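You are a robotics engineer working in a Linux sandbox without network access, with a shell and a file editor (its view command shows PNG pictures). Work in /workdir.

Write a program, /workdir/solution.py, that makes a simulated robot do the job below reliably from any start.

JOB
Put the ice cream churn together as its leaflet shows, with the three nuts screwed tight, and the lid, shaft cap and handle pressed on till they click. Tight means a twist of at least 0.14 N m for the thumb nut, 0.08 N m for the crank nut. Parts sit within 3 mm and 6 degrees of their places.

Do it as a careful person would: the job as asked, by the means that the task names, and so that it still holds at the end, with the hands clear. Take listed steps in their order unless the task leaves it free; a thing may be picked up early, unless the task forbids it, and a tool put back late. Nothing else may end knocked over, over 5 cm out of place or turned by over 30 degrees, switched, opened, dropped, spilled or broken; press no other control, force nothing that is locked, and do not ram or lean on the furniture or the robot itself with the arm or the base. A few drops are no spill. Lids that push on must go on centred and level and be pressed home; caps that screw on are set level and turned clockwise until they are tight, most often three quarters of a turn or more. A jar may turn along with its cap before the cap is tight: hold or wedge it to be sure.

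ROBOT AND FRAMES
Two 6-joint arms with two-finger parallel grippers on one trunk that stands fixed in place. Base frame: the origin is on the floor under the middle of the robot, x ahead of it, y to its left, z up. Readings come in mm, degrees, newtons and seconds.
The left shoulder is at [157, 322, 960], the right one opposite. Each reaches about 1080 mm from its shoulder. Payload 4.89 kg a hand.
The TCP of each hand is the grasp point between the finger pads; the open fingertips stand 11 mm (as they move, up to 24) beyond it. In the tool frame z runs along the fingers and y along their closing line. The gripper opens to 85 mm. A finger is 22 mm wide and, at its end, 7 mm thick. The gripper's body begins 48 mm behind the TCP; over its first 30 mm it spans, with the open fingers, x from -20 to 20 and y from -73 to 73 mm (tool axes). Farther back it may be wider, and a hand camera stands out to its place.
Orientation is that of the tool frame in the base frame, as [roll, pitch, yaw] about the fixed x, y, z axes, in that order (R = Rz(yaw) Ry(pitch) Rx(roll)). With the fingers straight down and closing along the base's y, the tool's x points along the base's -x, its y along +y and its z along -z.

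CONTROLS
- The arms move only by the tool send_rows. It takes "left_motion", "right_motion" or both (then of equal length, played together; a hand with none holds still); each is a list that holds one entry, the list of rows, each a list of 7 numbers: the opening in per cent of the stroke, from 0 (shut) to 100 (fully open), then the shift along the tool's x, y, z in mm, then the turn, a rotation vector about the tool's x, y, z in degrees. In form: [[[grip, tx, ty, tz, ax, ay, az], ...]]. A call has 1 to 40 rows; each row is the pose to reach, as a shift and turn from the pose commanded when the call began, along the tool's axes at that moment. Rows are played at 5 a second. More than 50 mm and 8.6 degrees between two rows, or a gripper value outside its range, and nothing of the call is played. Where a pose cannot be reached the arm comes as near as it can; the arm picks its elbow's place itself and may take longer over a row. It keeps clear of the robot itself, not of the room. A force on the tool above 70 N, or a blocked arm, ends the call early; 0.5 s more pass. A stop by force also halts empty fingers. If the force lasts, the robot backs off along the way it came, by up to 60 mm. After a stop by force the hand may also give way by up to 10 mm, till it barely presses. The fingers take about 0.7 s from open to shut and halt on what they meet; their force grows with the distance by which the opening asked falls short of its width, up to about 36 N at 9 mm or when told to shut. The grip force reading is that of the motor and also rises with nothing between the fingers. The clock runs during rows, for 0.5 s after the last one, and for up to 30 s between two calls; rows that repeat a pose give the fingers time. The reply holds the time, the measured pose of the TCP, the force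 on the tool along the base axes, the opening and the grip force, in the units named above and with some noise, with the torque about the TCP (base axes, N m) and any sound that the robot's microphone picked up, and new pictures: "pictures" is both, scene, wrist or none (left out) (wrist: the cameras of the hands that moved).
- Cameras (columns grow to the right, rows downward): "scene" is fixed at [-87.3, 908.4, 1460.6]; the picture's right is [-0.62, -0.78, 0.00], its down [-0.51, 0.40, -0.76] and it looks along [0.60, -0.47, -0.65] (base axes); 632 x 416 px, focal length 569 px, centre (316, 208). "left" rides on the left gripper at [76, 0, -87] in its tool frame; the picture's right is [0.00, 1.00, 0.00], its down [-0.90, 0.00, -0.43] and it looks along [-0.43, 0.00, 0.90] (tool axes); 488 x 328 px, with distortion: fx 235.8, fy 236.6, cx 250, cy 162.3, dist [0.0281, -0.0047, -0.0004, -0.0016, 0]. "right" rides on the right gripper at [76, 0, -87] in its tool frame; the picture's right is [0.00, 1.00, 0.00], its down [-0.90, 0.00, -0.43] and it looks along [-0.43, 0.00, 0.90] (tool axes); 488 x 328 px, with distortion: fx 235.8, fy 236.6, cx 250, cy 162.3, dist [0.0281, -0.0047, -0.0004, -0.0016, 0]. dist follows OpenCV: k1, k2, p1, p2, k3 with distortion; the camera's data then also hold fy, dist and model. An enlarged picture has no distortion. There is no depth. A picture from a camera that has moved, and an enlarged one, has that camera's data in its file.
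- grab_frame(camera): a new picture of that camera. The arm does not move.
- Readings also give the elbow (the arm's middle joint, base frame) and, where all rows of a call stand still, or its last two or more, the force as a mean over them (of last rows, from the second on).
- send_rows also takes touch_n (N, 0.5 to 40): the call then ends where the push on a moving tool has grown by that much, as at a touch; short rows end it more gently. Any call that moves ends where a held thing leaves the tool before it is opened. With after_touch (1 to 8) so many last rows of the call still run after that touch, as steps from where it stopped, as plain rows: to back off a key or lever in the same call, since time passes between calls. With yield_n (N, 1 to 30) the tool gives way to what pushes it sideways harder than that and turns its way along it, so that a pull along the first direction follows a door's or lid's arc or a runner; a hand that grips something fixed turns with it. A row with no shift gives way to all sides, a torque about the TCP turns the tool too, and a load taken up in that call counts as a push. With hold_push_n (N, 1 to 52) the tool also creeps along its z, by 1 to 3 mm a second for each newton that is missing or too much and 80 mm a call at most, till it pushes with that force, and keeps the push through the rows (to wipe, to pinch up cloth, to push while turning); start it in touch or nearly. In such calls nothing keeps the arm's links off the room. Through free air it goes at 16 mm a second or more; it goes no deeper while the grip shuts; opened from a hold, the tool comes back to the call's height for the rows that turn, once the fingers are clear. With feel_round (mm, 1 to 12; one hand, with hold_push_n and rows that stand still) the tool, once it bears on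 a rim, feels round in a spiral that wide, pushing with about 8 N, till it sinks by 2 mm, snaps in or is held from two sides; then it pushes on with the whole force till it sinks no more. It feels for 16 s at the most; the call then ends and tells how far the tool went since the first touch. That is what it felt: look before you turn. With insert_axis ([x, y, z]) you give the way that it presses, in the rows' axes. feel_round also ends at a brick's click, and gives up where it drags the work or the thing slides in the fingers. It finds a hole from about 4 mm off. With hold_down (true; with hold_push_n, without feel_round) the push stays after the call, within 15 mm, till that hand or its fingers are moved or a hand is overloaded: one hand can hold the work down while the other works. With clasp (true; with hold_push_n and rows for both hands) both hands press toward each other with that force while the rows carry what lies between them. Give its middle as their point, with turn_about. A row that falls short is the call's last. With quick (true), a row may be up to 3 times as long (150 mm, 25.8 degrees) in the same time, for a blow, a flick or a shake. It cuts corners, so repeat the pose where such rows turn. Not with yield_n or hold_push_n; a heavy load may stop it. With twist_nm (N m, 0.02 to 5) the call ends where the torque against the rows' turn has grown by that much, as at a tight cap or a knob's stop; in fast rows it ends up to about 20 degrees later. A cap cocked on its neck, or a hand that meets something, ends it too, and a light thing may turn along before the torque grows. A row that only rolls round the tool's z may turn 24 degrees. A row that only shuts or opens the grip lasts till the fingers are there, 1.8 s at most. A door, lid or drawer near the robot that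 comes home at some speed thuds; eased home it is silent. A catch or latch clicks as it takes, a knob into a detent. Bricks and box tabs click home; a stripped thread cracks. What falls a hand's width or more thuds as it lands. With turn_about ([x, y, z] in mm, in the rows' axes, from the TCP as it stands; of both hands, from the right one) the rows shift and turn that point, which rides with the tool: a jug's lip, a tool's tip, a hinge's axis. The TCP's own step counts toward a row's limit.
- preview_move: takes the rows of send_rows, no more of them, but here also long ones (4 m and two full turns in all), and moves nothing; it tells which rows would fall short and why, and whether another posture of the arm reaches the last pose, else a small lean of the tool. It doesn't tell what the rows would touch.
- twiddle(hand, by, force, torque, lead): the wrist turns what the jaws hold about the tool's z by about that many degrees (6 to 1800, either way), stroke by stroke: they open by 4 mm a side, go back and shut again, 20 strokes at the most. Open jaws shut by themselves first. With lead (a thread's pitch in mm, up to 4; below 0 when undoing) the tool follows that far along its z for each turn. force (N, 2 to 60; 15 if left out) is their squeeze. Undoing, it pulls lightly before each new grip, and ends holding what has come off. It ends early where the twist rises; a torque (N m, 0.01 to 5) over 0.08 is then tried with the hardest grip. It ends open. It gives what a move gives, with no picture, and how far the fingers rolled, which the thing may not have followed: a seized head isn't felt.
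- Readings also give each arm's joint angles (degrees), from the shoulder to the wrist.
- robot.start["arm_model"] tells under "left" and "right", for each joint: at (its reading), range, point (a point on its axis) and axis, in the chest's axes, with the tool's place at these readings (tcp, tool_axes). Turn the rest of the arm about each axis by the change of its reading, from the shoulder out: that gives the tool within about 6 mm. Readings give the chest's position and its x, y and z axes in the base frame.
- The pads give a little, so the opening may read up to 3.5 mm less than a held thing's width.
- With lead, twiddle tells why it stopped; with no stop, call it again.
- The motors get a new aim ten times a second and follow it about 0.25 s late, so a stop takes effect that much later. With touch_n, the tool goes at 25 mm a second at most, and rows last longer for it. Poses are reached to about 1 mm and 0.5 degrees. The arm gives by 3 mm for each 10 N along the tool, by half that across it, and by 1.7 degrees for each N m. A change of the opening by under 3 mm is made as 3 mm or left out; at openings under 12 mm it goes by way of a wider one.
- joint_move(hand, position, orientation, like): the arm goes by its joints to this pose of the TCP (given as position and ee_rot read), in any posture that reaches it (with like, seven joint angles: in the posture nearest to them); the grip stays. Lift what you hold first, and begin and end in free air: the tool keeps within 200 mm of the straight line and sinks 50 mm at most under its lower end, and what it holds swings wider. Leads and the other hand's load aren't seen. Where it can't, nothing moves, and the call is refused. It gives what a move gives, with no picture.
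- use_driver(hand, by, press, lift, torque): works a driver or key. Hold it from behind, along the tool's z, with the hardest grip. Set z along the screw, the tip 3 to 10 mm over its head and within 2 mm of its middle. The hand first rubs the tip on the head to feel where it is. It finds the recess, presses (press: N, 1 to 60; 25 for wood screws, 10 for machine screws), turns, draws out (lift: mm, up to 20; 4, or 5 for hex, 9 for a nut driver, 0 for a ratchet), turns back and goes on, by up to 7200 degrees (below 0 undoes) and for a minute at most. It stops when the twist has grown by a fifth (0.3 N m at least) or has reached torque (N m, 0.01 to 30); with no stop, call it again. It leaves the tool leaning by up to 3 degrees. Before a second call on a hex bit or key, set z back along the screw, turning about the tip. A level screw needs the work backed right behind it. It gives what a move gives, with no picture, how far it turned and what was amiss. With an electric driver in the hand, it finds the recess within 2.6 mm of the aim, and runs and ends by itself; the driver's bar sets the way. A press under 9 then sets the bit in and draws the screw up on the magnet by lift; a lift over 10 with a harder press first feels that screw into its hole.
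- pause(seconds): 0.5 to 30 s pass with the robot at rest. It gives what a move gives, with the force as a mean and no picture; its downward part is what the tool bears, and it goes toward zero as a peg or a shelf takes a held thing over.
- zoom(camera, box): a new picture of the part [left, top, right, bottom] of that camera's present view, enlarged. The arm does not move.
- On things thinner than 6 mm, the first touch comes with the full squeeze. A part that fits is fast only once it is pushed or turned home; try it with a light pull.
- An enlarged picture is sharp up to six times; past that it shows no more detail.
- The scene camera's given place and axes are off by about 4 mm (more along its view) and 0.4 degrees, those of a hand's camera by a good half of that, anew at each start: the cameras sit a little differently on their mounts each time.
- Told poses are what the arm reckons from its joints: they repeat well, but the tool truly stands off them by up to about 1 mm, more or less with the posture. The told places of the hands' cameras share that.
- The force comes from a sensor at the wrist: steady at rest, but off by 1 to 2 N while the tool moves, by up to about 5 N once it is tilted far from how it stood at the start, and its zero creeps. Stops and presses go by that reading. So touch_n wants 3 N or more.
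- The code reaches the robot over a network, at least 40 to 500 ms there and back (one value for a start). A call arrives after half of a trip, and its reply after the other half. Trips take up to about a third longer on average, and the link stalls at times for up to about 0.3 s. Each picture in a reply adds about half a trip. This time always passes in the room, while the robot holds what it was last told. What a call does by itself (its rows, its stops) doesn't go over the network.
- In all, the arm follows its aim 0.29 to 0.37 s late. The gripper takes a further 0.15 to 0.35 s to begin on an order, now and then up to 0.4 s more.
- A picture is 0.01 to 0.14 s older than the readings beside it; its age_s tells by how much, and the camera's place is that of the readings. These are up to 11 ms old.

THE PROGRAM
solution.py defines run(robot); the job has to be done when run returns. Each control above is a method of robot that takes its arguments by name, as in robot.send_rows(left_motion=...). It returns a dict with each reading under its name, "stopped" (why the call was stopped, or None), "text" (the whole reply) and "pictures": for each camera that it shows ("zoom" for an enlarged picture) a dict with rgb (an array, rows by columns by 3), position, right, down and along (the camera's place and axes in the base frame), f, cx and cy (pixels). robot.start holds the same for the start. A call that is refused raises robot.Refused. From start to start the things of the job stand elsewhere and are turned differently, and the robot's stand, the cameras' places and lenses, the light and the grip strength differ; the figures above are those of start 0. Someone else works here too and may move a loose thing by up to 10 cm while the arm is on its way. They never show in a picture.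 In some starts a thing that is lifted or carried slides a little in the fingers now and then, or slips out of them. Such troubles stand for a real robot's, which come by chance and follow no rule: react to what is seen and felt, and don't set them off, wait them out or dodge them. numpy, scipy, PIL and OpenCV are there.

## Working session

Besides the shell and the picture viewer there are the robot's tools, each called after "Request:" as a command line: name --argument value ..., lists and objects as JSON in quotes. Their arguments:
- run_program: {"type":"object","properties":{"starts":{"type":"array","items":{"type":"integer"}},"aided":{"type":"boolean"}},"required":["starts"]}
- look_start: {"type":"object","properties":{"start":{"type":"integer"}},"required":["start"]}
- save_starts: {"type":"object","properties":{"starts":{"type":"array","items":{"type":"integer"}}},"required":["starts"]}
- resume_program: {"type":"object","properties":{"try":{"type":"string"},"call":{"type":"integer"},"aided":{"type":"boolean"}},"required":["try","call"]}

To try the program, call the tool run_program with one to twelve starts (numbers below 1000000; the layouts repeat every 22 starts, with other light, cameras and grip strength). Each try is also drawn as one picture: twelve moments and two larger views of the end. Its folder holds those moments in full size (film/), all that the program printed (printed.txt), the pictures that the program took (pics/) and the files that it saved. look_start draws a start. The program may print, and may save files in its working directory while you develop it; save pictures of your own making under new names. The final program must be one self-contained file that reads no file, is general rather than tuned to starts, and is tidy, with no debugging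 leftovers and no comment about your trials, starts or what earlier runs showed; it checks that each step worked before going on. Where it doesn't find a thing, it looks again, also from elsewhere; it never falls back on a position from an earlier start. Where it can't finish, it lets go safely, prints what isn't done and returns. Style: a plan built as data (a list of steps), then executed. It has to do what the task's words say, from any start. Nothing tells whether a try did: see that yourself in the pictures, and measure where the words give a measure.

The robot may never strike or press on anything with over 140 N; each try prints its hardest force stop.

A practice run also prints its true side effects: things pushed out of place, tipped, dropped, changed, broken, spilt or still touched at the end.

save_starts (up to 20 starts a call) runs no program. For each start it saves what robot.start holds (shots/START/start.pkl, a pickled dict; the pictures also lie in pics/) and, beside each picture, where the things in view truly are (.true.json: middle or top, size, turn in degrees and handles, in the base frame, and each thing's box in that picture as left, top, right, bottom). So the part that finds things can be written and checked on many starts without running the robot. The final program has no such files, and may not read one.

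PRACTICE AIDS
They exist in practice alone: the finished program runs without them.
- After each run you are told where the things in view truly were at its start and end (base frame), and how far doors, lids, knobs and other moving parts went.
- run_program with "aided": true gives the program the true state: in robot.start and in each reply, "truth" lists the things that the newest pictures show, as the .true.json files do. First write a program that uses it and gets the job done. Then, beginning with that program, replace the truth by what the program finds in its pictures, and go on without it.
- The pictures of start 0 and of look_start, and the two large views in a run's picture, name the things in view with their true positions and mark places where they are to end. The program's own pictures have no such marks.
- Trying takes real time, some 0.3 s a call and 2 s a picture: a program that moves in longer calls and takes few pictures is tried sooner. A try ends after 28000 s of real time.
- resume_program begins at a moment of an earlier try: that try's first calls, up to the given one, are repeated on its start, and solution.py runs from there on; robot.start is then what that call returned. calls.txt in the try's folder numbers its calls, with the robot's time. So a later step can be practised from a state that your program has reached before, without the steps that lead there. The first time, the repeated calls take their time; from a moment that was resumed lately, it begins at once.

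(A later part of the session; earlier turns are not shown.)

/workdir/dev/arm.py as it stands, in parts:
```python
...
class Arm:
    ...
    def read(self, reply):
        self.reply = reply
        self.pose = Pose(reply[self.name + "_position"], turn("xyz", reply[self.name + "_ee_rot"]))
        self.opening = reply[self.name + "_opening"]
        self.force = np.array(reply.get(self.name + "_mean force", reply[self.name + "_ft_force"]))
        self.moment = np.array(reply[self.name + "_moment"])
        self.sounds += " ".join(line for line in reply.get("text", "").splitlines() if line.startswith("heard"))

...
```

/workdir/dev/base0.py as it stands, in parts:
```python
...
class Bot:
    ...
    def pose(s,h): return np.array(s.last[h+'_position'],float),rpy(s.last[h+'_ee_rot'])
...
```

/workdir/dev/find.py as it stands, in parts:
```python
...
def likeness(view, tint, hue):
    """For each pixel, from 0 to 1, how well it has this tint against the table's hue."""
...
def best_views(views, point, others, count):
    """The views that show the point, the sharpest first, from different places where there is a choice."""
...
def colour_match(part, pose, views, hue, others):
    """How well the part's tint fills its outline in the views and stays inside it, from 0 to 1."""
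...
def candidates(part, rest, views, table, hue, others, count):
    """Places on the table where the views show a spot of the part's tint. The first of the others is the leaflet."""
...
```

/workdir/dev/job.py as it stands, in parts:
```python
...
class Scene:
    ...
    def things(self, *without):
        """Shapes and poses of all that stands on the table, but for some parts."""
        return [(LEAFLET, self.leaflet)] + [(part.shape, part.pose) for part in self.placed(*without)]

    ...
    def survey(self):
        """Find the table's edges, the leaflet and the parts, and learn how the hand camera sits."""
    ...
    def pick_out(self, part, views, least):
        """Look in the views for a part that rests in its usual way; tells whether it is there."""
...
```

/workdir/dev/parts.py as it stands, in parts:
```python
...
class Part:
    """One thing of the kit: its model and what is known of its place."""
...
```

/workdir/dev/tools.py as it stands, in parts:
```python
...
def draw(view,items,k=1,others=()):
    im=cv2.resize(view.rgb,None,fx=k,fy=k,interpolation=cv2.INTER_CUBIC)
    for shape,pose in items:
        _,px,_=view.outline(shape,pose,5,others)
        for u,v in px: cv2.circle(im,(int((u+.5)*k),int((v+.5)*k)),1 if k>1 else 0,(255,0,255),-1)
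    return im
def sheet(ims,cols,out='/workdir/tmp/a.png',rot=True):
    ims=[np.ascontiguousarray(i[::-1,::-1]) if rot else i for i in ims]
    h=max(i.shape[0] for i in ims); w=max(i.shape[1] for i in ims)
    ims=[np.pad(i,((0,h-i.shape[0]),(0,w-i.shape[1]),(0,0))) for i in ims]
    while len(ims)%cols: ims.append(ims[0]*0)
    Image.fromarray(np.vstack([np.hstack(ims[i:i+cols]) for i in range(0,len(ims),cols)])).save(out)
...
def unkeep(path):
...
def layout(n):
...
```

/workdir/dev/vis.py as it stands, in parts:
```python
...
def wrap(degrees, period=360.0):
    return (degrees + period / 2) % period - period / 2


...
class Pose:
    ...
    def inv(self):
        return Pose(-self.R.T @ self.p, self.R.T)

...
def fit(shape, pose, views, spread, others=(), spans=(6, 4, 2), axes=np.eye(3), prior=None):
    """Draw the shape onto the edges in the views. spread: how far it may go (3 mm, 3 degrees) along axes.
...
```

```bash
cd /workdir; sed -n 400,740p dev/job.py
```

```text
                return close
            self.hunt(self.tub)
            point, focus = self.tub.pose(local[0]), self.tub.pose(local[1:])
        raise Trouble("the tub cannot be made out")


# ---------------------------------------------------------------- taking and carrying

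class Grasp(NamedTuple):
    tool: Pose  # in the part's frame
    width: float
    line: float
    lean: float  # about the closing line; at 0 the hand comes from the part's top

    @property
    def gape(self):
        return min(STROKE, self.width + 18)


def grasps(part, grips, leans):
    """Grasps from above whose closing line is about level."""
    up, own = part.pose.R[2], boxes_of(part.shape, Pose())
    for grip in grips:
        lines = (bearing(up) + 90, bearing(up) - 90) if grip.lines is ALL_ROUND and abs(up[2]) < 0.96 else grip.lines
        hand = hand_balls(min(STROKE, grip.width + 18))
        for line, lean in ((line, lean) for line in lines if abs(up @ heading(line)) < 0.35 for lean in leans):
            R = turn("z", line - 90) @ turn("y", lean) @ np.diag([-1.0, 1.0, -1.0])
            if up @ R[:, 2] < -0.45:
                contact = np.array([np.clip(-15 * up @ R[:, 0], -5, 5), 0, fingertip(grip.width) - grip.depth])
                shift = heading(line) * grip.aside + heading(line + 90) * grip.shy * np.sign(heading(line)[1])
                tool = Pose([grip.along, 0, grip.height] + shift - R @ contact, R)
                tips = (part.pose @ tool)([[x, y, fingertip(grip.width)] for x in (-11, 11) for y in (-grip.width / 2, grip.width / 2)])
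                least = max(0.0, TABLE_Z + 2 - tips[:, 2].min())
                for rise in np.arange(least, max(least, 2.5) + 0.1, 1.2) if least < grip.depth + 2 else ():
                    if clearance(own, carried(hand, tool.shifted(up * rise))) > 0:
                        yield Grasp(tool.shifted(up * rise), grip.width, line, lean)
                        break


def approach(goal):
    """The poses from a hover down to a grasp."""
    return [goal @ Pose([0, 0, -back]) for back in (55, 40, 25, 12, 0)]


def tipped(line, tip):
    """The axes of a part that is tipped from upright about a closing line."""
    return turn("y", tip) @ turn("z", 90 - line)


def releases(shape, line, lean):
    """Ways to let go of a part that is held so: its tip then, the tip at which it comes to rest, and its fall."""
    tips = np.arange(-180, 180)
    ups = np.outer(-np.sin(np.radians(tips)), heading(line - 90)) + np.outer(np.cos(np.radians(tips)), UP)
    heights = ups @ shape.bulk.mean(0) - (ups @ shape.corners.T).min(1)

    def settle(k):
        while heights[k] > min(heights[k - 1], heights[(k + 1) % 360]):
            k = min((k - 1) % 360, (k + 1) % 360, key=heights.__getitem__)
        return k

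    allowed = np.flatnonzero(np.abs(wrap(tips + lean)) <= MOST_LEAN)
    for k in {*(k for k in allowed if settle(k) == k), min(allowed, key=lambda k: abs(tips[k]))}:
        rest = settle(k)
        if all(settle((k + side) % 360) == rest for side in (-8, 8)):
            yield tips[k], tips[rest], heights[k] - heights[rest]


class Handler(Scene):
    """Takes parts from the table and puts them down again."""

    def grasp_room(self, part, pose, grasp):
        """How much room the hand has to take or leave a part at a pose, up to what is of use."""
        goal = pose @ grasp.tool
        poses = [*approach(goal), goal.shifted(UP * (0 if part is self.tub else 20))]
        boxes = self.obstacles(part, *(() if pose is part.pose else self.riders(part)), sunk=10)
        gap = self.arm.gap(poses, boxes, hand_balls(grasp.gape))
        body = (goal(BODY[:, :3])[:, 2] - BODY[:, 3]).min() - TABLE_Z
        return min(gap, 10.0, body - 3, self.arm.spare(*poses))

    def spots(self, part, near, pull):
        """Free places on the table within easy reach, the best first; each mm from near costs pull mm of room."""
        boxes, rated = self.obstacles(part)[1:], []
        for x in range(-240, 20, 30):
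            for y in range(-300, 301, 30):
                spot = self.table([x, y, 0])
                balls = np.array([[*(spot + UP * z), part.shape.size * 0.5 + z / 2] for z in (10, 60, 110, 160)])
                if 400 < np.linalg.norm(level(spot - self.arm.base)) < 800:
                    rated.append((min(clearance(boxes, balls), 35) - pull * np.linalg.norm(level(spot - near)) - (x < -220) * 8, spot))
        return [spot for _, spot in sorted(rated, key=lambda pair: -pair[0])]

    def place_for(self, part, grasp, stance):
        """A free place where the part, held so, can be left in this stance, if lying with its top toward the arm; or None."""
        roll = self.arm.roll(part.pose @ grasp.tool)

        def merit(place):
            room, facing = self.grasp_room(part, place, grasp), place.R[:, 2] @ unit(level(self.arm.base - place.p))
            return room + 3 * facing - abs(self.arm.roll(place @ grasp.tool) - roll) / 100 if room > 5 else -np.inf

        for spot in self.spots(part, part.middle, 0.025)[:6]:
            place, _ = first_or_best((upright(spot, yaw) @ stance for yaw in range(0, 360, 20)), merit, np.inf)
            if place:
                return place
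        return None

    def locate(self, part, grasp):
        """Look at a loose part from over a grasp. Tells whether it lies so that the grasp will do."""
        before = part.pose
        self.spread(grasp.gape)
        (views,) = self.sight(approach(before @ grasp.tool)[0], ball(part.middle, part.shape.size + 8))
        rocking = 0.01 if before.tilt < 0.1 else 2.0
        pose, quality = self.measure(part, views, 8, 24, (4, 4, 1.0, rocking, rocking, 5))
        colour = colour_match(part, pose, views[-1:], self.hue, self.things(part))
        note("colour", colour)  #DBG
        if quality < (0.55 if colour < 0.15 or part is self.tub else 0.4):
            part.astray = True
            return False
        self.relocate(part, pose)
        return apart(pose @ grasp.tool, before @ grasp.tool)[0] < 10 and self.grasp_room(part, pose, grasp) > 1

    def back_off(self, by=55):
        """Draw the hand back along its fingers, as far as it reaches."""
        arm = self.arm
        while by > 5 and arm.spare(arm.aim @ Pose([0, 0, -by])) < 2:
            by -= 5
        self.move(arm.line(arm.aim, arm.aim @ Pose([0, 0, -by]), step=25, eased=True))
        arm.aim = arm.pose

    def lift_clear(self):
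        """Raise the held part till it is clear of what it stood on or in."""
        arm = self.arm
        rises = [rise for rise in range(CARRY_HEIGHTS[0], 140, 5) if arm.spare(arm.aim.shifted(UP * rise)) > 0] or [10]
        rise = next((rise for rise in rises if self.free(arm.aim.shifted(UP * rise)) > 4), rises[0])
        self.move(arm.line(arm.aim, arm.aim.shifted(UP * rise), step=10))
        arm.aim = arm.pose

    def close_on(self, part, grasp):
        """Go down to a part that has just been located and close the fingers on it."""
        arm, goal = self.arm, part.pose @ grasp.tool
        if arm.play(arm.path(arm.aim, approach(goal)[1], goal, step=5, swing=5), touch_n=5):
            part.astray = True
            raise Trouble(f"the fingers met something on their way to the {part.name}")
        arm.grip(0)
        note("take", part.name, arm.opening, (arm.pose.inv() @ part.pose).p - grasp.tool.inv().p, grasp.lean, truth(self, part))  #DBG
        if not -4.5 < arm.opening - grasp.width < 3:
            arm.grip(grasp.gape)
            part.astray = True
            raise Trouble(f"the fingers missed the {part.name}")

    def take(self, part, grasp):
        self.close_on(part, grasp)
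        hold, contact = self.arm.pose.inv() @ part.pose, grasp.tool([0, 0, fingertip(grasp.width) - 5])
        hold.p[1] -= hold(contact)[1]  # the fingers draw it to their middle
        self.held, self.hold, self.held_width, part.mounted = part, hold, self.arm.opening, False
        sabotage(self)  #DBG
        self.lift_clear()
        self.check_hold()

    def check_hold(self):
        """Look at the part in the hand and note how it sits."""
        arm, shape = self.arm, self.held.shape
        view = arm.look((arm.pose @ self.hold)(ball(shape.centre, shape.size + 6)))
        pose, spin = view.tool @ self.hold, 2.0 if shape.period else 0.01
        firm, quality = fit(shape, pose, [view], (0.3, 0.3, 0.5, 0.3, 0.5, spin), axes=view.tool.R)
        slid, slid_quality = fit(shape, pose, [view], (4, 0.3, 4, 0.3, 5, spin), spans=(20, 12, 6, 4, 2), axes=view.tool.R)
        note("hold", self.held.name, *[(round(q, 2), (view.tool.inv() @ p).p - self.hold.p, rotvec((view.tool.inv() @ p).R @ self.hold.R.T)) for p, q in ((firm, quality), (slid, slid_quality))])  #DBG
        shifted = np.linalg.norm(slid(shape.centre) - firm(shape.centre)) > 1.5 or apart(slid, firm)[1] > 2
        self.hold = view.tool.inv() @ (slid if shifted and slid_quality > quality - 0.02 or slid_quality > quality + 0.1 else firm)
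        show(self.held, view.tool @ self.hold, [view], ())  #DBG

    def let_go(self, slack):
        part = self.held
        part.pose, self.held = self.arm.pose @ self.hold, None
        self.arm.grip(min(STROKE, self.held_width + slack))

    def lower(self, goal, touch=4.0, step=2.5):
        """Go straight to a pose unless the hand meets something first; tells whether it did."""
        arm = self.arm
        step = max(step, np.linalg.norm(goal.p - arm.aim.p) / 39)
        return bool(self.move(arm.line(arm.aim, goal, step=step, swing=3), touch_n=touch))

    def set_down(self, place):
        """Stand the held part on the table."""
        part = self.held
        self.go((place @ self.hold.inv()).shifted(CARRY_HEIGHTS[0] * UP))
        self.check_hold()
        self.lower((place @ self.hold.inv()).shifted(-5 * UP))
        self.let_go(18)
        part.pose = place
        self.back_off()

    def put_aside(self):
        """Leave the held part on a free place, upright if the hand can do that."""
        part, tool = self.held, self.hold.inv()
        part.pose, grasp = self.arm.pose @ self.hold, Grasp(tool, self.held_width, 0, 0)
        place = self.place_for(part, grasp, Pose()) or self.place_for(part, grasp, part.resting(part.pose.R))
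        if place is None:
            raise Trouble(f"there is no free place for the {part.name}")
        self.set_down(place)

    def shunt(self, part):
        """Try to move a part within easy reach and upright, or nearer to that. Tells whether there is a grasp for it."""
        options = []
        for grasp in grasps(part, part.grips, range(-180, 180, 10)):
            room = self.grasp_room(part, part.pose, grasp)
            for tip, rest, fall in releases(part.shape, grasp.line, grasp.lean) if room > 2 else ():
                lean = max(180 - (part.pose @ grasp.tool).tilt, abs(wrap(tip + grasp.lean)))
                spare_grip = grasp.width != part.grip.width
                options.append((room - lean / 6 - abs(rest) / 5 - fall / 4 - 3 * spare_grip - 8 * (tip != rest), grasp, tip, rest))
        for _, grasp, tip, rest in sorted(options, key=lambda option: -option[0])[:12]:
            place = self.place_for(part, grasp, part.resting(tipped(grasp.line, tip)))
            if place:
                note("shunt", part.name, part.pose.tilt, grasp.width, grasp.line, grasp.lean, tip, rest)  #DBG
                if self.locate(part, grasp):
                    self.take(part, grasp)
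                    self.set_down(place)
                    part.astray = tip != rest
                return True
        return False

    def tub_reach(self, pose):
        """The reach to spare over the posts and the middle of a tub that stands so."""
        tops = pose([[-76, 0, 216], [76, 0, 216], [0, 0, 282]])
        return self.arm.spare(*[Pose(top, tool_axes(bearing(self.arm.base - top))) for top in tops])

    def tub_place(self, crowding):
        """A place near the tub's that is within reach and leaves room round the crowding parts, or None."""
        tub, boxes = self.tub, self.obstacles(self.tub, *self.riders(self.tub))[1:]
        columns = np.vstack([carried(part.shape.balls[::4], part.pose) for part in crowding]) * [1, 1, 0, 0] + [0, 0, TABLE_Z + 85, 0]

        def rim_gap(point):
            return clearance(boxes, np.array([[*(point + UP * z), 58 + z / 20] for z in (10, 70)]))

        def merit(pose):
            x, y, _ = self.table.inv()(pose.p)
            swept = min(rim_gap(tub.pose.p + (pose.p - tub.pose.p) * share) for share in (0.4, 0.7, 1))
            if self.tub_reach(pose) < 18 or swept < min(4, rim_gap(tub.pose.p)) or not (-200 < x < 0 and abs(y) < 250):
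                return -np.inf
            distance, angle = apart(pose, tub.pose)
            return min(clearance(boxes_of(tub.shape, pose), columns), 40) - distance / 3 - angle / 10

        return first_or_best((swung(tub.pose, tub.pose.p, angle).shifted(reach * heading(way)) for angle in (0, 25, -25)
                              for reach in (25, 35, 45, 60, 80, 110, 140) for way in range(0, 360, 15)), merit, np.inf)[0]

    def slide_tub(self, crowding):
        """Slide the tub by its wall or by a post to a better place."""
        arm, tub, place = self.arm, self.tub, self.tub_place(crowding)
        options = [*grasps(tub, tub.grips[:1], (0, 15, -15, 30, -30)), *grasps(tub, tub.grips[1:], (55, -55))]
        grasp, room = first_or_best(options if place else (), lambda grasp: min(
            self.grasp_room(tub, tub.pose, grasp), self.grasp_room(tub, place, grasp)), 8)
        if room < 2:
            raise Trouble("the tub cannot be moved to a better place")
        if self.locate(tub, grasp):
            self.close_on(tub, grasp)
            hold = arm.aim.inv() @ tub.pose
            arm.play(arm.line(arm.aim, place @ hold.inv(), step=4, swing=3), touch_n=15)
            self.relocate(tub, upright([*(arm.aim @ hold).p[:2], TABLE_Z], (arm.aim @ hold).yaw))
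            arm.grip(grasp.gape)
            self.back_off()
            self.inspect(tub.pose(UP * 190), self.tub_outline())

    def make_room(self, part):
        """Move away what stands nearest to a part that the hand cannot get at."""
        balls = carried(part.shape.balls, part.pose)
        balls = np.vstack([balls + [0, 0, rise, rise / 3] for rise in (0, 40, 80)])
        gaps = {other: clearance(boxes_of(other.shape, other.pose), balls) for other in (self.tub, *self.loose(part))}
        for other in sorted((other for other in gaps if gaps[other] < 35), key=gaps.get):
            if other is self.tub:
                return self.slide_tub([part])
            if self.shunt(other):
                return None
        part.astray = True
        raise Trouble(f"the {part.name} cannot be taken where it lies")


# ---------------------------------------------------------------- putting together

class Fitter(Handler):
    """Carries out the steps of the plan."""

    def seats(self, step):
        base = self.parts[step.onto].pose
        return [upright(base(step.seat), yaw) for yaw in step.yaws(self.parts)]

    def seat_room(self, step, goal):
        """How much room the hand has over a seat, up to what is of use."""
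        part = self.parts[step.part]
        poses = [goal.shifted(UP * rise) for rise in np.linspace(5, step.entry + 22, 5)]
        gap = self.arm.gap(poses, self.obstacles(part), hand_balls(min(STROKE, part.grip.width + 9)))
        return min(gap, 6.0, self.arm.spare(*poses) / 2)

    def best_seat(self, step, hold, roll):
        """The seat that suits this hold best, coming from this roll of the wrist, and its merit."""
        def merit(seat):
            goal = seat @ hold.inv()
            room = self.seat_room(step, goal)
            pin_near = unit(level(self.arm.base - seat.p)) @ seat.R[:, 0] if step.yaws is across_tub else 0
            return room + 3 * pin_near - abs(self.arm.roll(goal) - roll) / 300 if room > 1 else -np.inf
        return first_or_best(self.seats(step), merit, np.inf)

    def direct_grasp(self, step, part):
        """The best grasp from the part's top that also serves to mount it, or None."""
        best, now = (-np.inf, None), self.arm.roll(self.arm.aim)
        for grasp in grasps(part, [part.grip], [0]) if part.pose.tilt < 25 else ():
            room, roll = self.grasp_room(part, part.pose, grasp), self.arm.roll(part.pose @ grasp.tool)
            merit = room - abs(roll - now) / 300 - abs(roll) / 200
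            if room > 1.5 and merit + 9 > best[0]:
                best = max(best, (merit + self.best_seat(step, grasp.tool.inv(), roll)[1], grasp), key=lambda pair: pair[0])
        return best[1]

    def refit(self, part, views):
        """Measure a mounted part again: within the play that it has or, if it is not there, in every turn."""
        leaning = 2.0 if part.kind in ("dasher", "crank") else 0.01
        pose, quality = self.measure(part, views, 2, 16, (1, 1, 0.2, leaning, leaning, 5))
        if quality < 0.6 and part.kind in ("dasher", "large gear", "small gear", "crank"):
            pose, quality = max((pose, quality), self.measure(part, views, 2, 180, (1, 1, 0.2, leaning, leaning, 5)),
                                key=lambda pair: pair[1])
        if quality > 0.4:
            part.pose = pose

    def study(self, step):
        """Measure the tub, and the parts that this step's part has to fit."""
        near = [self.parts[name] for name in (step.onto, step.beside) if name not in ("", "tub")]
        mouth = self.parts[step.onto].pose(step.seat) + UP * step.entry
        views = self.inspect(mouth + UP * 30, np.vstack([ball(mouth, 30)] + [ball(part.middle, 36) for part in near[-1:]]))
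        for part in near:
            self.refit(part, views)

    def fetch(self, step, part, studied):
        """Get the part into the hand, upright and held from above, with the work freshly measured."""
        for _ in range(12):
            grasp = None if part.astray else self.direct_grasp(step, part)
            if self.tub.astray:
                self.hunt(self.tub)
            elif self.tub_reach(self.tub.pose) < (0 if self.riders(self.tub) else 10):
                self.slide_tub(self.loose() or [self.tub])
            elif part.astray:
                self.hunt(part)
            elif grasp is None:
                if not self.shunt(part):
                    self.make_room(part)
            elif not studied:
```

```bash
cd /workdir; sed -n 740,1040p dev/job.py
```

```text
            elif not studied:
                self.study(step)
                studied = True
            elif self.locate(part, grasp):
                return self.take(part, grasp)
        raise Trouble(f"the {part.name} could not be taken")

    def foot_of(self, hover):
        """Poses low and high over a free place near the tub, from which the held part can be raised to hover."""
        part, there = self.held, (hover @ self.hold).p
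        here = np.linalg.norm(level((self.arm.aim @ self.hold).p - there))
        for spot in self.spots(part, there, 0.35)[:6] if self.arm.aim.p[2] < hover.p[2] - 60 else ():
            low, high = (hover.shifted(Pose([*spot[:2], z]).p - there) for z in (TABLE_Z + CARRY_HEIGHTS[0], there[2]))
            if np.linalg.norm(level(spot - there)) < here - 40 and min(self.free(low), self.free(high)) > MARGIN:
                return [low, high]
        return [self.raised(self.arm.aim, there[2] - TABLE_Z)]

    def bring(self, step):
        """Carry the held part over its seat and check that the work is still there. Returns the seat."""
        arm, tub = self.arm, self.tub
        seat, _ = self.best_seat(step, self.hold, arm.roll(arm.aim))
        if seat is None:
            raise Trouble(f"the hand cannot get at the seat of the {step.part}")
        hover = (seat @ self.hold.inv()).shifted(UP * (step.entry + 14))
        way = self.foot_of(hover)
        self.go(*(way if len(way) > 1 or self.route(arm.aim, way[0]) else ()), hover)
        view = self.past_hand(arm.look(self.tub_outline()))
        shape, others = self.subject(tub)
        pose, quality = fit(shape, tub.pose, [view], (2, 2, 0.2, 0.01, 0.01, 1), others, (4, 2))
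        note("bring", quality, pose.p - tub.pose.p, wrap(pose.yaw - tub.pose.yaw), truth(self, tub))  #DBG
        show(tub, pose, [view], self.things(tub))  #DBG
        if quality < 0.4 or max(apart(pose, tub.pose)) > 2.5:
            tub.astray = True
            raise Trouble("the tub has moved")
        self.check_hold()
        return seat

    def insert(self, step, seat):
        """Lower the held part onto its seat, feeling about where it catches, and let it go there."""
        arm, part, goal = self.arm, self.held, seat @ self.hold.inv()
        mouth = goal.shifted(UP * step.entry)
        if step.beside == "dasher":
            mouth = mouth.shifted(level(self.parts["dasher"].pose(UP * SHAPES["dasher"].height) - seat.p))
        for rise in (11, 4):
            self.move(arm.line(arm.aim, mouth.shifted(UP * rise), step=8, swing=5))
            arm.aim = arm.pose
        if step.entry > 15:
            self.lower(mouth.shifted(-5 * UP), step=1.5)
        spins = (0, 5, -5) if step.yaws not in (any_way, across_tub) else (0,)
        tries = [(0 * UP, spin) for spin in spins] + [(radius * heading(angle), spins[k % len(spins)]) for k, (
            radius, angle) in enumerate([(1.4, a) for a in range(0, 360, 60)] + [(2.8, a) for a in range(20, 360, 40)])]
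        for k, (offset, spin) in enumerate(tries):
            down = swung(goal, seat.p, spin).shifted(offset + UP * (step.stand - 6))
            if k:
                self.move(arm.path(arm.aim, arm.aim.shifted(2 * UP), Pose([*down.p[:2], arm.aim.p[2] + 2], down.R)))
            for touch in (4, 10):
                if not self.lower(down, touch):
                    raise Trouble(f"the {part.name} met nothing at its seat")
                left = arm.pose.p[2] - goal.p[2] - step.stand
                note("insert", step.part, k, touch, left, arm.force, truth(self, part))  #DBG
                if left < -3.5 or abs(arm.opening - self.held_width) > 1.4:
                    raise Trouble(f"the {part.name} has missed its seat")
                if left < 1:
                    break
            if left < min(4.5, 0.55 * (step.entry - step.stand)):
                self.let_go(9)
                part.pose, part.mounted = upright(seat.p + UP * step.stand, part.pose.yaw), True
                return
        raise Trouble(f"the {part.name} does not go onto its seat")

    def top_of(self, part):
        return part.pose(UP * part.shape.height)

    def press(self, step, part):
        """Push on the part with the fingertips, harder and harder, till it clicks."""
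        arm = self.arm
        if "snap" not in arm.sounds:
            top = Pose(self.top_of(part) + UP * fingertip(12), self.overhead(self.top_of(part) + UP * 15).R)
            width = 14 if part.kind == "lid" else 0
            arm.play(arm.path(arm.aim, arm.aim.shifted(UP * max(0, top.p[2] + 8 - arm.aim.p[2])), top.shifted(8 * UP), step=12))
            arm.grip(width)
            arm.aim = arm.pose
            if not self.lower(top.shifted(-8 * UP), step=2) or abs(arm.pose.p[2] - top.p[2]) > 5:
                raise Trouble(f"the {part.name} is not under the fingertips")
            zero = arm.force[2]
            note("top", arm.pose.p[2] - top.p[2])  #DBG
            for force in (14, 22, 30, 38, 45, 52, 55):
                arm.play(arm.line(arm.aim, arm.aim.shifted(-UP * max(0.5, GIVE * (force + zero - arm.force[2]))), step=2))
                note("press", force, arm.pose.p[2] - top.p[2], arm.force, arm.sounds)  #DBG
                if "snap" in arm.sounds or arm.reply["stopped"]:
                    break
            arm.play(arm.line(arm.aim, top.shifted(4 * UP), step=5))
        if "snap" not in arm.sounds:
            raise Trouble(f"the {part.name} did not click")

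    def sweep(self, part, tool):
        """The widest range of the wrist's roll in which the hand can turn round a nut."""
        arm, boxes = self.arm, self.obstacles(part, self.tub)
        best = run = []
        for roll in range(-165, 166, 5):
            clear = arm.gap([swung(tool, tool.p, roll - arm.roll(tool))], boxes, hand_balls(part.grip.width + 7)) > 2.5
            run = run + [roll] if clear else []
            best = max(best, run, key=len)
        if len(best) < 10:
            raise Trouble(f"there is no room to turn the {part.name}")
        return best[0], best[-1]

    def twirl(self, axis, roll, pitch=0.0, pace=22.0):
        """Rows that turn the hand on a nut's axis to this roll of the wrist, following the thread."""
        arm = self.arm
        start, by = Pose([*axis[:2], arm.aim.p[2]], tool_axes(arm.aim.yaw + 180)), roll - arm.roll(arm.aim)
        return [swung(start, start.p, angle).shifted(UP * pitch * angle / 360)
                for angle in np.linspace(0, by, int(abs(by) / pace) + 2)[1:]]

    def regrip(self, part, axis, roll):
        """Open, turn back and take the nut again."""
        arm, back = self.arm, self.twirl(axis, roll)
        arm.play([arm.aim, *back, back[-1], back[-1]], [part.grip.width + 7] * (len(back) + 2) + [0], quick=True)
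        if abs(arm.opening - part.grip.width) > 4:
            raise Trouble(f"the {part.name} is not between the fingers")

    def screw(self, step, part):
        """Turn a nut down, stroke by stroke, and then little by little till it takes its twist."""
        arm, axis = self.arm, part.pose.p
        left = axis[2] - self.seats(step)[0].p[2]
        tool = Pose(axis + UP * (part.grip.height + fingertip(part.grip.width) - part.grip.depth), tool_axes(arm.aim.yaw + 180))
        low, high = self.sweep(part, tool.shifted(-UP * left))
        note("sweep", low, high, left)  #DBG
        if np.linalg.norm(arm.aim.p - tool.p) > 10:
            self.spread(part.grip.width + 9)
            self.go(swung(tool, axis, high - arm.roll(tool)).shifted(25 * UP))
            tool = Pose(tool.p, arm.aim.R)
        if self.lower(tool):
            raise Trouble(f"the fingers met something on their way to the {part.name}")
        self.regrip(part, axis, high)
        arm.play([arm.aim.shifted(-UP)])
        idle, stopped = [arm.moment[2]], None
        while not stopped:
            roll, brisk = arm.roll(arm.aim), (left - 0.9) * 360 / step.pitch
            if left < -3:
                raise Trouble(f"the {part.name} does not draw tight")
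            if roll < low + 10:
                self.regrip(part, axis, high)
            elif brisk > 40:
                stopped = arm.play(self.twirl(axis, max(low, roll - brisk), step.pitch), twist_nm=0.12, quick=True)
            else:
                stopped = arm.play(self.twirl(axis, low, step.pitch, 6)[:40], twist_nm=0.1)
            left -= step.pitch * max(0.0, roll - arm.roll(arm.aim)) / 360
            idle.append(arm.moment[2])
            note("stroke", left, arm.force, arm.moment, stopped)  #DBG
        self.tighten(step, part, axis, (low, high), float(np.median(idle)))

    def tighten(self, step, part, axis, rolls, zero):
        """Turn on by small steps till the nut resists with more than the twist asked."""
        arm, twists, best = self.arm, [0.0, 0.0], 0.0
        for count in range(45):
            if arm.roll(arm.aim) < rolls[0]:
                self.regrip(part, axis, rolls[1])
            arm.play(self.twirl(axis, arm.roll(arm.aim) - 1.5) * 2)
            twists.append(arm.moment[2] - zero)
            best = max(best, np.mean(twists[-3:]))
            note("tighten", arm.roll(arm.pose), arm.force, arm.moment, zero, best)  #DBG
            if best > step.twist + (0.05 if count < 30 else 0.025):
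                arm.grip(part.grip.width + 7)
                return
        raise Trouble(f"the {part.name} does not take its twist")

    def offset(self, step, part):
        """Look at a part that should be mounted. Returns how far aside and how high over its seat it is, or None."""
        views = self.inspect(self.top_of(part) + UP * 30, ball(part.middle, part.shape.size + 16))
        seat, fits = self.seats(step)[0].p, []
        for rise in sorted({0.0, step.stand, step.entry / 2, step.entry}):
            part.pose = Pose(seat + UP * rise, part.pose.R)
            leaning = 2.0 if part.kind in ("dasher", "crank") else 0.5
            fits.append(self.measure(part, views, 2, 32, (1, 1, 2, leaning, leaning, 4)))
            if fits[-1][1] > 0.7:
                break
        part.pose, quality = max(fits, key=lambda pair: pair[1])
        note("offset", part.name, quality, part.pose.p - seat, part.pose.tilt)  #DBG
        if quality < 0.4:
            part.mounted, part.astray = False, True
            return None
        return np.linalg.norm(level(part.pose.p - seat)), part.pose.p[2] - seat[2]

    def withdraw(self):
        """Get the hand, with what it holds, clear of the work."""
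        if self.held:
            self.lift_clear()
        else:
            self.back_off(45)

    def mount(self, step):
        """Carry out one step and check it; after a mishap, take stock and try again."""
        part, self.arm.sounds = self.parts[step.part], ""
        for attempt in range(ATTEMPTS):
            try:
                if attempt:
                    self.take_stock(step, part)
                if not part.mounted:
                    self.fetch(step, part, step.onto == "tub" and not attempt)
                    self.insert(step, self.bring(step))
                if step.finish:
                    getattr(self, step.finish)(step, part)
                self.withdraw()
                offset = self.offset(step, part)
                if offset and offset[0] < 2.5 and abs(offset[1]) < 2.0 and part.pose.tilt < 5:
                    return
                raise Trouble(f"the {part.name} is not on its seat")
            except Trouble as trouble:
                print(trouble)
                note("TROUBLE", trouble)  #DBG
        raise Trouble(f"the {part.name} could not be mounted")

    def loosen(self):
        """Open fingers that are shut on something which they do not carry."""
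        if not self.held and self.arm.width == 0 and self.arm.opening > 3:
            self.arm.grip(min(STROKE, self.arm.opening + 8))

    def take_stock(self, step, part):
        """After a mishap: empty the hand, and see whether a part that was let go at its seat is there."""
        self.loosen()
        if self.held or self.free(self.arm.aim) < MARGIN:
            self.withdraw()
        if self.held:
            return self.put_aside()
        seat = self.seats(step)[0]
        if part.pose and (part.mounted or np.linalg.norm(level(part.pose.p - seat.p)) < 5):
            part.pose, part.mounted, part.astray = upright(seat.p, part.pose.yaw), True, False
            offset = self.offset(step, part)
            part.mounted = bool(offset) and offset[0] < 2.5 and offset[1] < step.stand + 2 and part.pose.tilt < 5
        return None

    def turn_crank(self):
        """Lead the crank by its handle to where the leaflet shows it."""
        arm, crank, handle, bridge = self.arm, self.parts["crank"], self.parts["handle"], self.parts["bridge"]
        for _ in range(3):
            axis, by = crank.pose.p, wrap(bridge.pose.yaw + CRANK_BEARING - crank.pose.yaw)
            if abs(by) < 3:
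                return
            slack, gape = 3.0, handle.grip.width + 9
            angles = np.linspace(0, by + np.sign(by) * np.degrees(slack / 2 / 66), int(abs(by) / 4.5) + 2)
            top = handle.pose(UP * 20) + UP * fingertip(handle.grip.width)
            ways = [[swung(Pose(top, tool_axes(crank.pose.yaw + flip)), axis, angle) for angle in angles] for flip in (0, 180)]
            way = max(ways, key=lambda way: (np.abs(np.diff([arm.roll(pose) for pose in way])).max() < 30) * 100
                      + max(-99, arm.gap(way, self.obstacles(handle, crank), hand_balls(gape))))
            self.spread(gape)
            self.go(way[0].shifted(35 * UP))
            if not self.lower(way[0], step=4):
                arm.grip(handle.grip.width + slack)
                arm.play(way[1:], touch_n=6)
                arm.grip(gape)
            turned = wrap(arm.pose.yaw - way[0].yaw)
            for name, ratio in (("crank", 1), ("handle", 1), ("small gear", 1), ("large gear", -1 / 1.8)):
                part = self.parts[name]
                part.pose = swung(part.pose, axis if ratio == 1 else part.pose.p, ratio * turned)
            self.withdraw()
            views = self.inspect(self.top_of(handle) + UP * 30, ball(crank.middle, 60))
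            before = crank.pose
            self.refit(crank, views)
            handle.pose = crank.pose @ before.inv() @ handle.pose

    def park(self):
        """Take the second arm, which the job does not need, out of the way."""
        helper = self.helper
        helper.play(helper.path(helper.aim, Pose([330, -700, 1150], tool_axes(-30)), PARKED, step=100, swing=20, eased=True), quick=True)

    def stand_back(self):
        """Leave nothing in the hand, and take it up and away from the work."""
        if self.held:
            self.lift_clear()
            self.put_aside()
        self.loosen()
        if self.free(self.arm.aim) < MARGIN:
            self.back_off(45)
        self.go(self.raised(self.arm.aim, TRANSIT_HEIGHTS[-1]))


PLAN = [
    ("park the right arm", Fitter.park),
    ("find the parts", Fitter.survey),
    *[(f"mount the {step.part}", partial(Fitter.mount, step=step)) for step in STEPS],
    ("turn the crank to where the leaflet shows it", Fitter.turn_crank),
]


def run(robot):
    fitter, to_do = Fitter(robot), list(PLAN)
    fitter, to_do = (resumed(robot), resumed_plan()) if RESUME else (fitter, to_do)  #DBG
    try:
        while to_do:
            mark(to_do[0][0], fitter)  #DBG
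            to_do[0][1](fitter)
            to_do.pop(0)
        mark("end", fitter)  #DBG
        print("The churn is put together.")
    except Trouble as trouble:
        print(f"Stopped: {trouble}. Not done: {'; '.join(label for label, _ in to_do)}.")
    try:
        fitter.stand_back()
    except Trouble as trouble:
        print(f"The hand could not be cleared: {trouble}.")
```

```bash
cd /workdir; cat dev/tools.py dev/x_survey.py dev/build.py dev/ed.py dev/v.sh dev/all.sh; cat tmp/t2.py
```

```text
import json,glob,sys,pickle,time,os,base64
from PIL import Image
os.makedirs('/workdir/tmp/cwd',exist_ok=True); os.chdir('/workdir/tmp/cwd'); open('moves.txt','w')
for _f in ('vis','parts','find','arm','dbg','job'): exec(compile(open(f'/workdir/dev/{_f}.py').read(),_f,'exec'))
def note(*a): print('>>',*map(_f_,a))
_f_=lambda v: f'{v:.2f}' if isinstance(v,(float,np.floating)) else str(v)
def load(path,mount=None,opening=None):
    p=json.load(open(path[:-4]+'.json')); p['rgb']=np.array(Image.open(path).convert('RGB')); v=plain_view(p,mount); v.tool=v.told@CAMERA.inv()
    if opening is not None: v.blockers=[(finger_shape(opening),v.tool)]
    return v
def draw(view,items,k=1,others=()):
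    im=cv2.resize(view.rgb,None,fx=k,fy=k,interpolation=cv2.INTER_CUBIC)
    for shape,pose in items:
        _,px,_=view.outline(shape,pose,5,others)
        for u,v in px: cv2.circle(im,(int((u+.5)*k),int((v+.5)*k)),1 if k>1 else 0,(255,0,255),-1)
    return im
def sheet(ims,cols,out='/workdir/tmp/a.png',rot=True):
    ims=[np.ascontiguousarray(i[::-1,::-1]) if rot else i for i in ims]
    h=max(i.shape[0] for i in ims); w=max(i.shape[1] for i in ims)
    ims=[np.pad(i,((0,h-i.shape[0]),(0,w-i.shape[1]),(0,0))) for i in ims]
    while len(ims)%cols: ims.append(ims[0]*0)
    Image.fromarray(np.vstack([np.hstack(ims[i:i+cols]) for i in range(0,len(ims),cols)])).save(out)
NAME={'churn tub':'tub','churn canister':'canister','churn dasher':'dasher','gear bridge':'bridge','churn crank':'crank','canister lid':'lid','crank handle':'handle'}
def truth_pose(t):
    n=NAME.get(t['name'],t['name']); p=np.array(t['centre'][:2]+[740.]); a=t['yaw']
    if n=='dasher': a-=90; p-=7.2*heading(a)
    if n=='crank': p-=31*heading(a)
    if n=='small gear': a+=90
    if n=='handle': return n,Pose(np.array(t['centre'])+[0,0,.4],turn('z',a-102)@turn('y',82))@Pose([0,0,-18.5])
    return n,upright(p,a)
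class Dummy: start=None
def state(path):
    global RESUME
    RESUME=base64.b64encode(open('/workdir/runs/'+path,'rb').read()); return resumed(Dummy())
def pics(run): return sorted(glob.glob(f'/workdir/runs/{run}/pics/*zoom.png'))
def unkeep(path):
    d=pickle.load(open(path if path[0]=='/' else '/workdir/runs/'+path,'rb')); vs=[]
    for q in d['views']:
        cam=_dec(q['cam']); v=View(dict(rgb=cv2.imdecode(q['jpg'],1),f=q['f'],cx=q['centre'][0]+.5,cy=q['centre'][1]+.5,position=cam.p,right=cam.R[:,0],down=cam.R[:,1],along=cam.R[:,2]))
        v.tool=_dec(q['tool']); v.blockers=[(finger_shape(q['opening']),v.tool)]; vs.append(v)
    s=Fitter.__new__(Fitter); s.parts={k:Part(k) for k in d['parts']}; s.tub=s.parts['tub']; s.held=None
    for k,(p,m,a) in d['parts'].items(): s.parts[k].pose,s.parts[k].mounted,s.parts[k].astray=_dec(p),m,a
    s.hue,s.table,s.leaflet=d['hue'],_dec(d['table']),_dec(d['leaflet'])
    return s,vs,d
def layout(n):
    seen={}; out={}
    for c in('scene','left','right'):
        for t in json.load(open(f'/workdir/shots/{n%22}/pics/000_{c}.true.json'))['things']: seen[t['name'],tuple(t['centre'])]=t
    for t in seen.values():
        name,pose=truth_pose(t)
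        if name=='thumb nut': name='second thumb nut' if 'first thumb nut' in out else 'first thumb nut'
        if name in SEARCH_ORDER: out[name]=pose
    return out
def run(robot):
    f=Fitter(robot); mark('s',f)
    h=f.helper
    h.play(h.line(h.aim,Pose([330,-700,1150],tool_axes(-30)),step=100,swing=20,eased=True),quick=True)
    base=h.aim
    look=Pose([250,-720,1200],turn('z',-100)@turn('y',-50)@np.diag([-1.,1,-1]))
    h.play(h.line(h.aim,look,step=100,swing=20,eased=True),quick=True); robot.grab_frame(camera='right')
    h.play(h.line(h.aim,base,step=100,swing=20,eased=True),quick=True)
    got=[]; sv=f.survey_views
    def spyv(eyes): v=sv(eyes); got.append(v); return v
    f.survey_views=spyv
    f.survey()
    if len(got)<2: f.survey_views(SIDE_EYES)
    vs=[v for g in got for v in g]
    for v in vs: v.camera=v.told@f.arm.mount
    LAST['truth']=None; keep(f,f.tub,'survey',vs,(len(got[0]),f.arm.mount.p,f.arm.mount.R)); mark('e',f)
    print([p.name for p in f.parts.values() if p.astray],[len(g) for g in got])
"""build.py [final] [state.pkl] [extra.py]"""
import sys,base64
a=sys.argv[1:]; final='final' in a
src=''.join(open(f'/workdir/dev/{n}.py').read() for n in ['vis','parts','find','arm']+([] if final else ['dbg'])+['job'])
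if final: src=''.join(l for l in src.splitlines(True) if '#DBG' not in l)
for x in a:
    if x.endswith('.pkl'): src=src.replace('RESUME=None','RESUME='+repr(base64.b64encode(open(x,'rb').read())))
    if x.startswith('drops'): src=src.replace('DROPS=0','DROPS='+x[5:])
    if x.endswith('.py'): src+='\n\n'+open(x).read()
compile(src,'solution.py','exec'); open('/workdir/solution.py','w').write(src); print(len(src.splitlines()),'lines')
import re
def sub(f,a,b):
    f='/workdir/dev/'+f+'.py'; s=open(f).read(); assert s.count(a)==1,(f,s.count(a),a); open(f,'w').write(s.replace(a,b))
def method(f,name,new):
    """replace def name(...) block (top-level or method) by new text"""
    f='/workdir/dev/'+f+'.py'; s=open(f).read()
    m=list(re.finditer(r'^( *)def '+name+r'\(',s,re.M)); assert len(m)==1,(name,len(m)); m=m[0]; ind=len(m.group(1))
    lines=s[m.start():].splitlines(True); n=1
    while n<len(lines) and (not lines[n].strip() or len(lines[n])-len(lines[n].lstrip())>ind): n+=1
    while not lines[n-1].strip(): n-=1
    open(f,'w').write(s[:m.start()]+new.lstrip('\n')+''.join(lines[n:]))
#!/bin/bash
# v.sh run from to [all] : condensed log
awk "/$2/,/$3/" /workdir/runs/$1/moves.txt | grep -v ' pic ' | { [ -n "$4" ] && cat || grep '^>>'; } | sed -e 's/array(//g; s/stopped in row \([0-9]*\) (left hand): the torque.*one/TWIST\1/; s/stopped in row \([0-9]*\) (left hand): /stop\1 /; s/\.0\([], ]\)/\1/g; s/  */ /g; s/^>> //; s/ 0.00 0.00 / /' | cut -c1-${W:-200}
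#!/bin/bash
cd /workdir; (python3 ${1:-dev/mock.py} $(seq 0 10) > tmp/m1.txt 2>&1 &  python3 ${1:-dev/mock.py} $(seq 11 21) > tmp/m2.txt 2>&1; wait); cat tmp/m1.txt tmp/m2.txt | grep -v 'trying again' | sed "s/'sw330', //g; s/, 'handle.42'//; s/tub .*\] t/t/" | cut -c1-200
exec(open('/workdir/dev/tools.py').read())
ims=[]
for n,name in ((45,'crank'),(61,'crank'),(46,'canister'),(44,'crank')):
    s,vs,d=unkeep(glob.glob(f'/workdir/runs/019_start{n}/keep*survey.pkl')[0]); T=layout(n); part=s.parts[name]
    print(n,name,'true',s.table.inv()(T[name].p).round(),'found',part.pose and s.table.inv()(part.pose.p).round(),len(vs))
    for V in (vs[:12],vs):
        print('  cand',[s.table.inv()(c)[:2].round() for c in candidates(part,part.rests[0],V,s.table,s.hue,s.things(part),6)])
    bv=best_views(vs,T[name](part.shape.centre),s.things(part),3)
    pose,q=fit(part.shape,T[name],bv,(3,3,1,.01,.01,3),s.things(part)); print('  ',[vs.index(v) for v in bv],q,colour_match(part,pose,bv,s.hue,s.things(part)))
    row=[draw(v,[(part.shape,pose)]) for v in bv[:2]]
    while len(row)<2: row.append(vs[0].rgb*0)
    b2=best_views(vs,part.middle,s.things(part),3) if part.pose else []
    ims+=row+[draw(b2[0],[(part.shape,part.pose)]) if b2 else vs[0].rgb*0]
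sheet(ims,3)
```

```bash
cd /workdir
cat > dev/t_survey.py <<'EOF'
import sys
exec(open('/workdir/dev/tools.py').read())
def note(*a): pass
for path in sys.argv[1:]:
    if path.isdigit(): path=glob.glob(f'/workdir/runs/*_start{path}/keep*survey.pkl')[-1]
    n=int(path.split('_start')[1].split('/')[0])
    s,vs,d=unkeep(path); T=layout(n); nf=d['middle'][0]
    for p in s.parts.values(): p.pose,p.astray=None,True
    t0=time.process_time(); out=[]; sc={}
    fp=find_part
    def find_part(part,*a,**k):
        r=fp(part,*a,**k); sc.setdefault(part.name,[]).append(round(r[1],2)); return r
    missing=[p for p in s.parts.values() if not s.pick_out(p,vs[:nf],0.45)]
    for p in missing: s.pick_out(p,vs,0.45)
    find_part=fp
    for p in s.parts.values():
        if p.astray: out.append(f'{p.name}:MISSING{sc[p.name]} at {s.table.inv()(T[p.name].p)[:2].round() if p.name in T else None}'); continue
        c=[T[k] for k in T if Part(k).kind==p.kind]
        if not c: out.append(f'{p.name}:notruth'); continue
        t=min(c,key=lambda t:np.linalg.norm(t(p.shape.centre)-p.middle)); e=np.linalg.norm(t(p.shape.centre)-p.middle)
        a=abs(wrap(t.yaw-p.pose.yaw,p.shape.period)) if p.shape.period and p.kind!='handle' else 0
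        if p.kind=='handle': a=np.degrees(np.arccos(t.R[:,2]@p.pose.R[:,2]))
        if e>4 or a>15 and 'gear' not in p.name: out.append(f'{p.name}:WRONG{sc[p.name]} {e:.0f}mm {a:.0f}deg found {s.table.inv()(p.middle)[:2].round()} true {s.table.inv()(t(p.shape.centre))[:2].round()}')
        elif sc[p.name][-1]<.6 or len(sc[p.name])>1: out.append(f'{p.name}{sc[p.name]}')
    print(n,f'cpu {time.process_time()-t0:.0f}',' | '.join(out).replace('np.float64',''),flush=True)
EOF
(python3 dev/t_survey.py 44 45 46 53 > tmp/s1.txt 2>&1 & python3 dev/t_survey.py 54 56 58 61 > tmp/s2.txt 2>&1; wait); cat tmp/s1.txt tmp/s2.txt
```

```text
44 cpu 7 
45 cpu 10 handle:WRONG[(0.9)] 2mm 151deg found [ -63. -293.] true [ -62. -294.] | crank:WRONG[(0.54)] 6mm 175deg found [-198. -297.] true [-193. -299.]
46 cpu 15 bridge:WRONG[(0.67)] 7mm 1deg found [-261.  -73.] true [-263.  -79.] | handle:WRONG[(0.83)] 1mm 151deg found [-104.  133.] true [-104.  134.] | canister:MISSING[(0.3), (0.32)] at [152. 261.]
53 cpu 9 dasher[(0.07), (0.85)] | crank:WRONG[(0.61)] 6mm 180deg found [ -70. -247.] true [ -67. -252.]
54 cpu 7 handle:WRONG[(0.9)] 2mm 78deg found [-172. -212.] true [-172. -211.]
56 cpu 8 canister:MISSING[(0.31), (0.25)] at [ 40. 157.] | crank:WRONG[(0.6)] 5mm 6deg found [ -75. -174.] true [ -71. -177.]
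58 cpu 6 handle:WRONG[(0.86)] 3mm 149deg found [-229. -343.] true [-231. -342.]
61 cpu 8 canister[(0.58)] | crank:WRONG[(0.61)] 5mm 4deg found [ -37. -200.] true [ -34. -204.]
```

```bash
cd /workdir; sed -i "s/if p.kind=='handle': a=np.degrees(np.arccos(t.R\[:,2\]@p.pose.R\[:,2\]))/if p.kind=='handle': a=0/" dev/t_survey.py
cat > tmp/t2.py <<'EOF'
exec(open('/workdir/dev/tools.py').read())
ims=[]
for n,name in ((46,'canister'),(56,'canister'),(61,'canister'),(53,'crank')):
    s,vs,d=unkeep(glob.glob(f'/workdir/runs/019_start{n}/keep*survey.pkl')[0]); T=layout(n); part=s.parts[name]
    print(n,name,'true',s.table.inv()(T[name](part.shape.centre)).round(),len(vs))
    for V in (vs[:12],vs):
        print('  cand',[s.table.inv()(c)[:2].round() for c in candidates(part,part.rests[0],V,s.table,s.hue,s.things(part),6)])
    bv=best_views(vs[:12],T[name](part.shape.centre),s.things(part),3)
    pose,q=fit(part.shape,T[name],bv,(3,3,1,.01,.01,3),s.things(part)); print('  ',[vs.index(v) for v in bv],q,colour_match(part,pose,bv,s.hue,s.things(part)))
    row=[draw(v,[(part.shape,pose)]) for v in bv[:2]]
    while len(row)<2: row.append(vs[0].rgb*0)
    ims+=row+[np.repeat((likeness(bv[0],part.tint,s.hue)*255).astype(np.uint8)[...,None],3,2)]
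sheet(ims,3)
EOF
python3 tmp/t2.py
```

```text
46 canister true [152. 261.  54.] 36
  cand [array([199., 266.]), array([169., 233.]), array([214., 224.]), array([157., 281.]), array([-137., -385.]), array([220., 305.])]
  cand [array([ 304., -247.]), array([ 304., -292.]), array([211., 257.]), array([268., 317.]), array([ 283., -331.]), array([ 265., -268.])]
   [3] 0.6206929683685303 0.7216967344284058
56 canister true [ 40. 157.  54.] 24
  cand [array([220., 257.]), array([-305., -385.]), array([ 43., 149.]), array([ 229., -238.]), array([-305., -340.]), array([-260., -385.])]
  cand [array([268., 302.]), array([ 304., -307.]), array([280., 239.]), array([ 304., -262.]), array([ 265., -286.]), array([ 265., -331.])]
   [7, 3, 11] 0.797186553478241 0.40895211696624756
61 canister true [ 15. 108.  54.] 24
  cand [array([ 34., 113.]), array([ 40., 158.]), array([ -59., -193.]), array([34., 68.]), array([ 61., 197.]), array([ -29., -226.])]
  cand [array([268., 308.]), array([ 304., -262.]), array([ 304., -307.]), array([304., 281.]), array([ 304., -217.]), array([ 265., -286.])]
   [7, 1, 11] 0.8882094621658325 0.5137779116630554
53 crank true [ -67. -252.   14.] 24
  cand [array([232., 218.]), array([ 262., -265.]), array([235., 272.]), array([ -80., -232.]), array([ -50., -277.]), array([-305., -385.])]
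  cand [array([304., 353.]), array([304., 284.]), array([ 304., -337.]), array([ 304., -283.]), array([232., 194.]), array([304., 230.])]
   [9, 5, 1] 0.8512885570526123 0.8495477437973022
```

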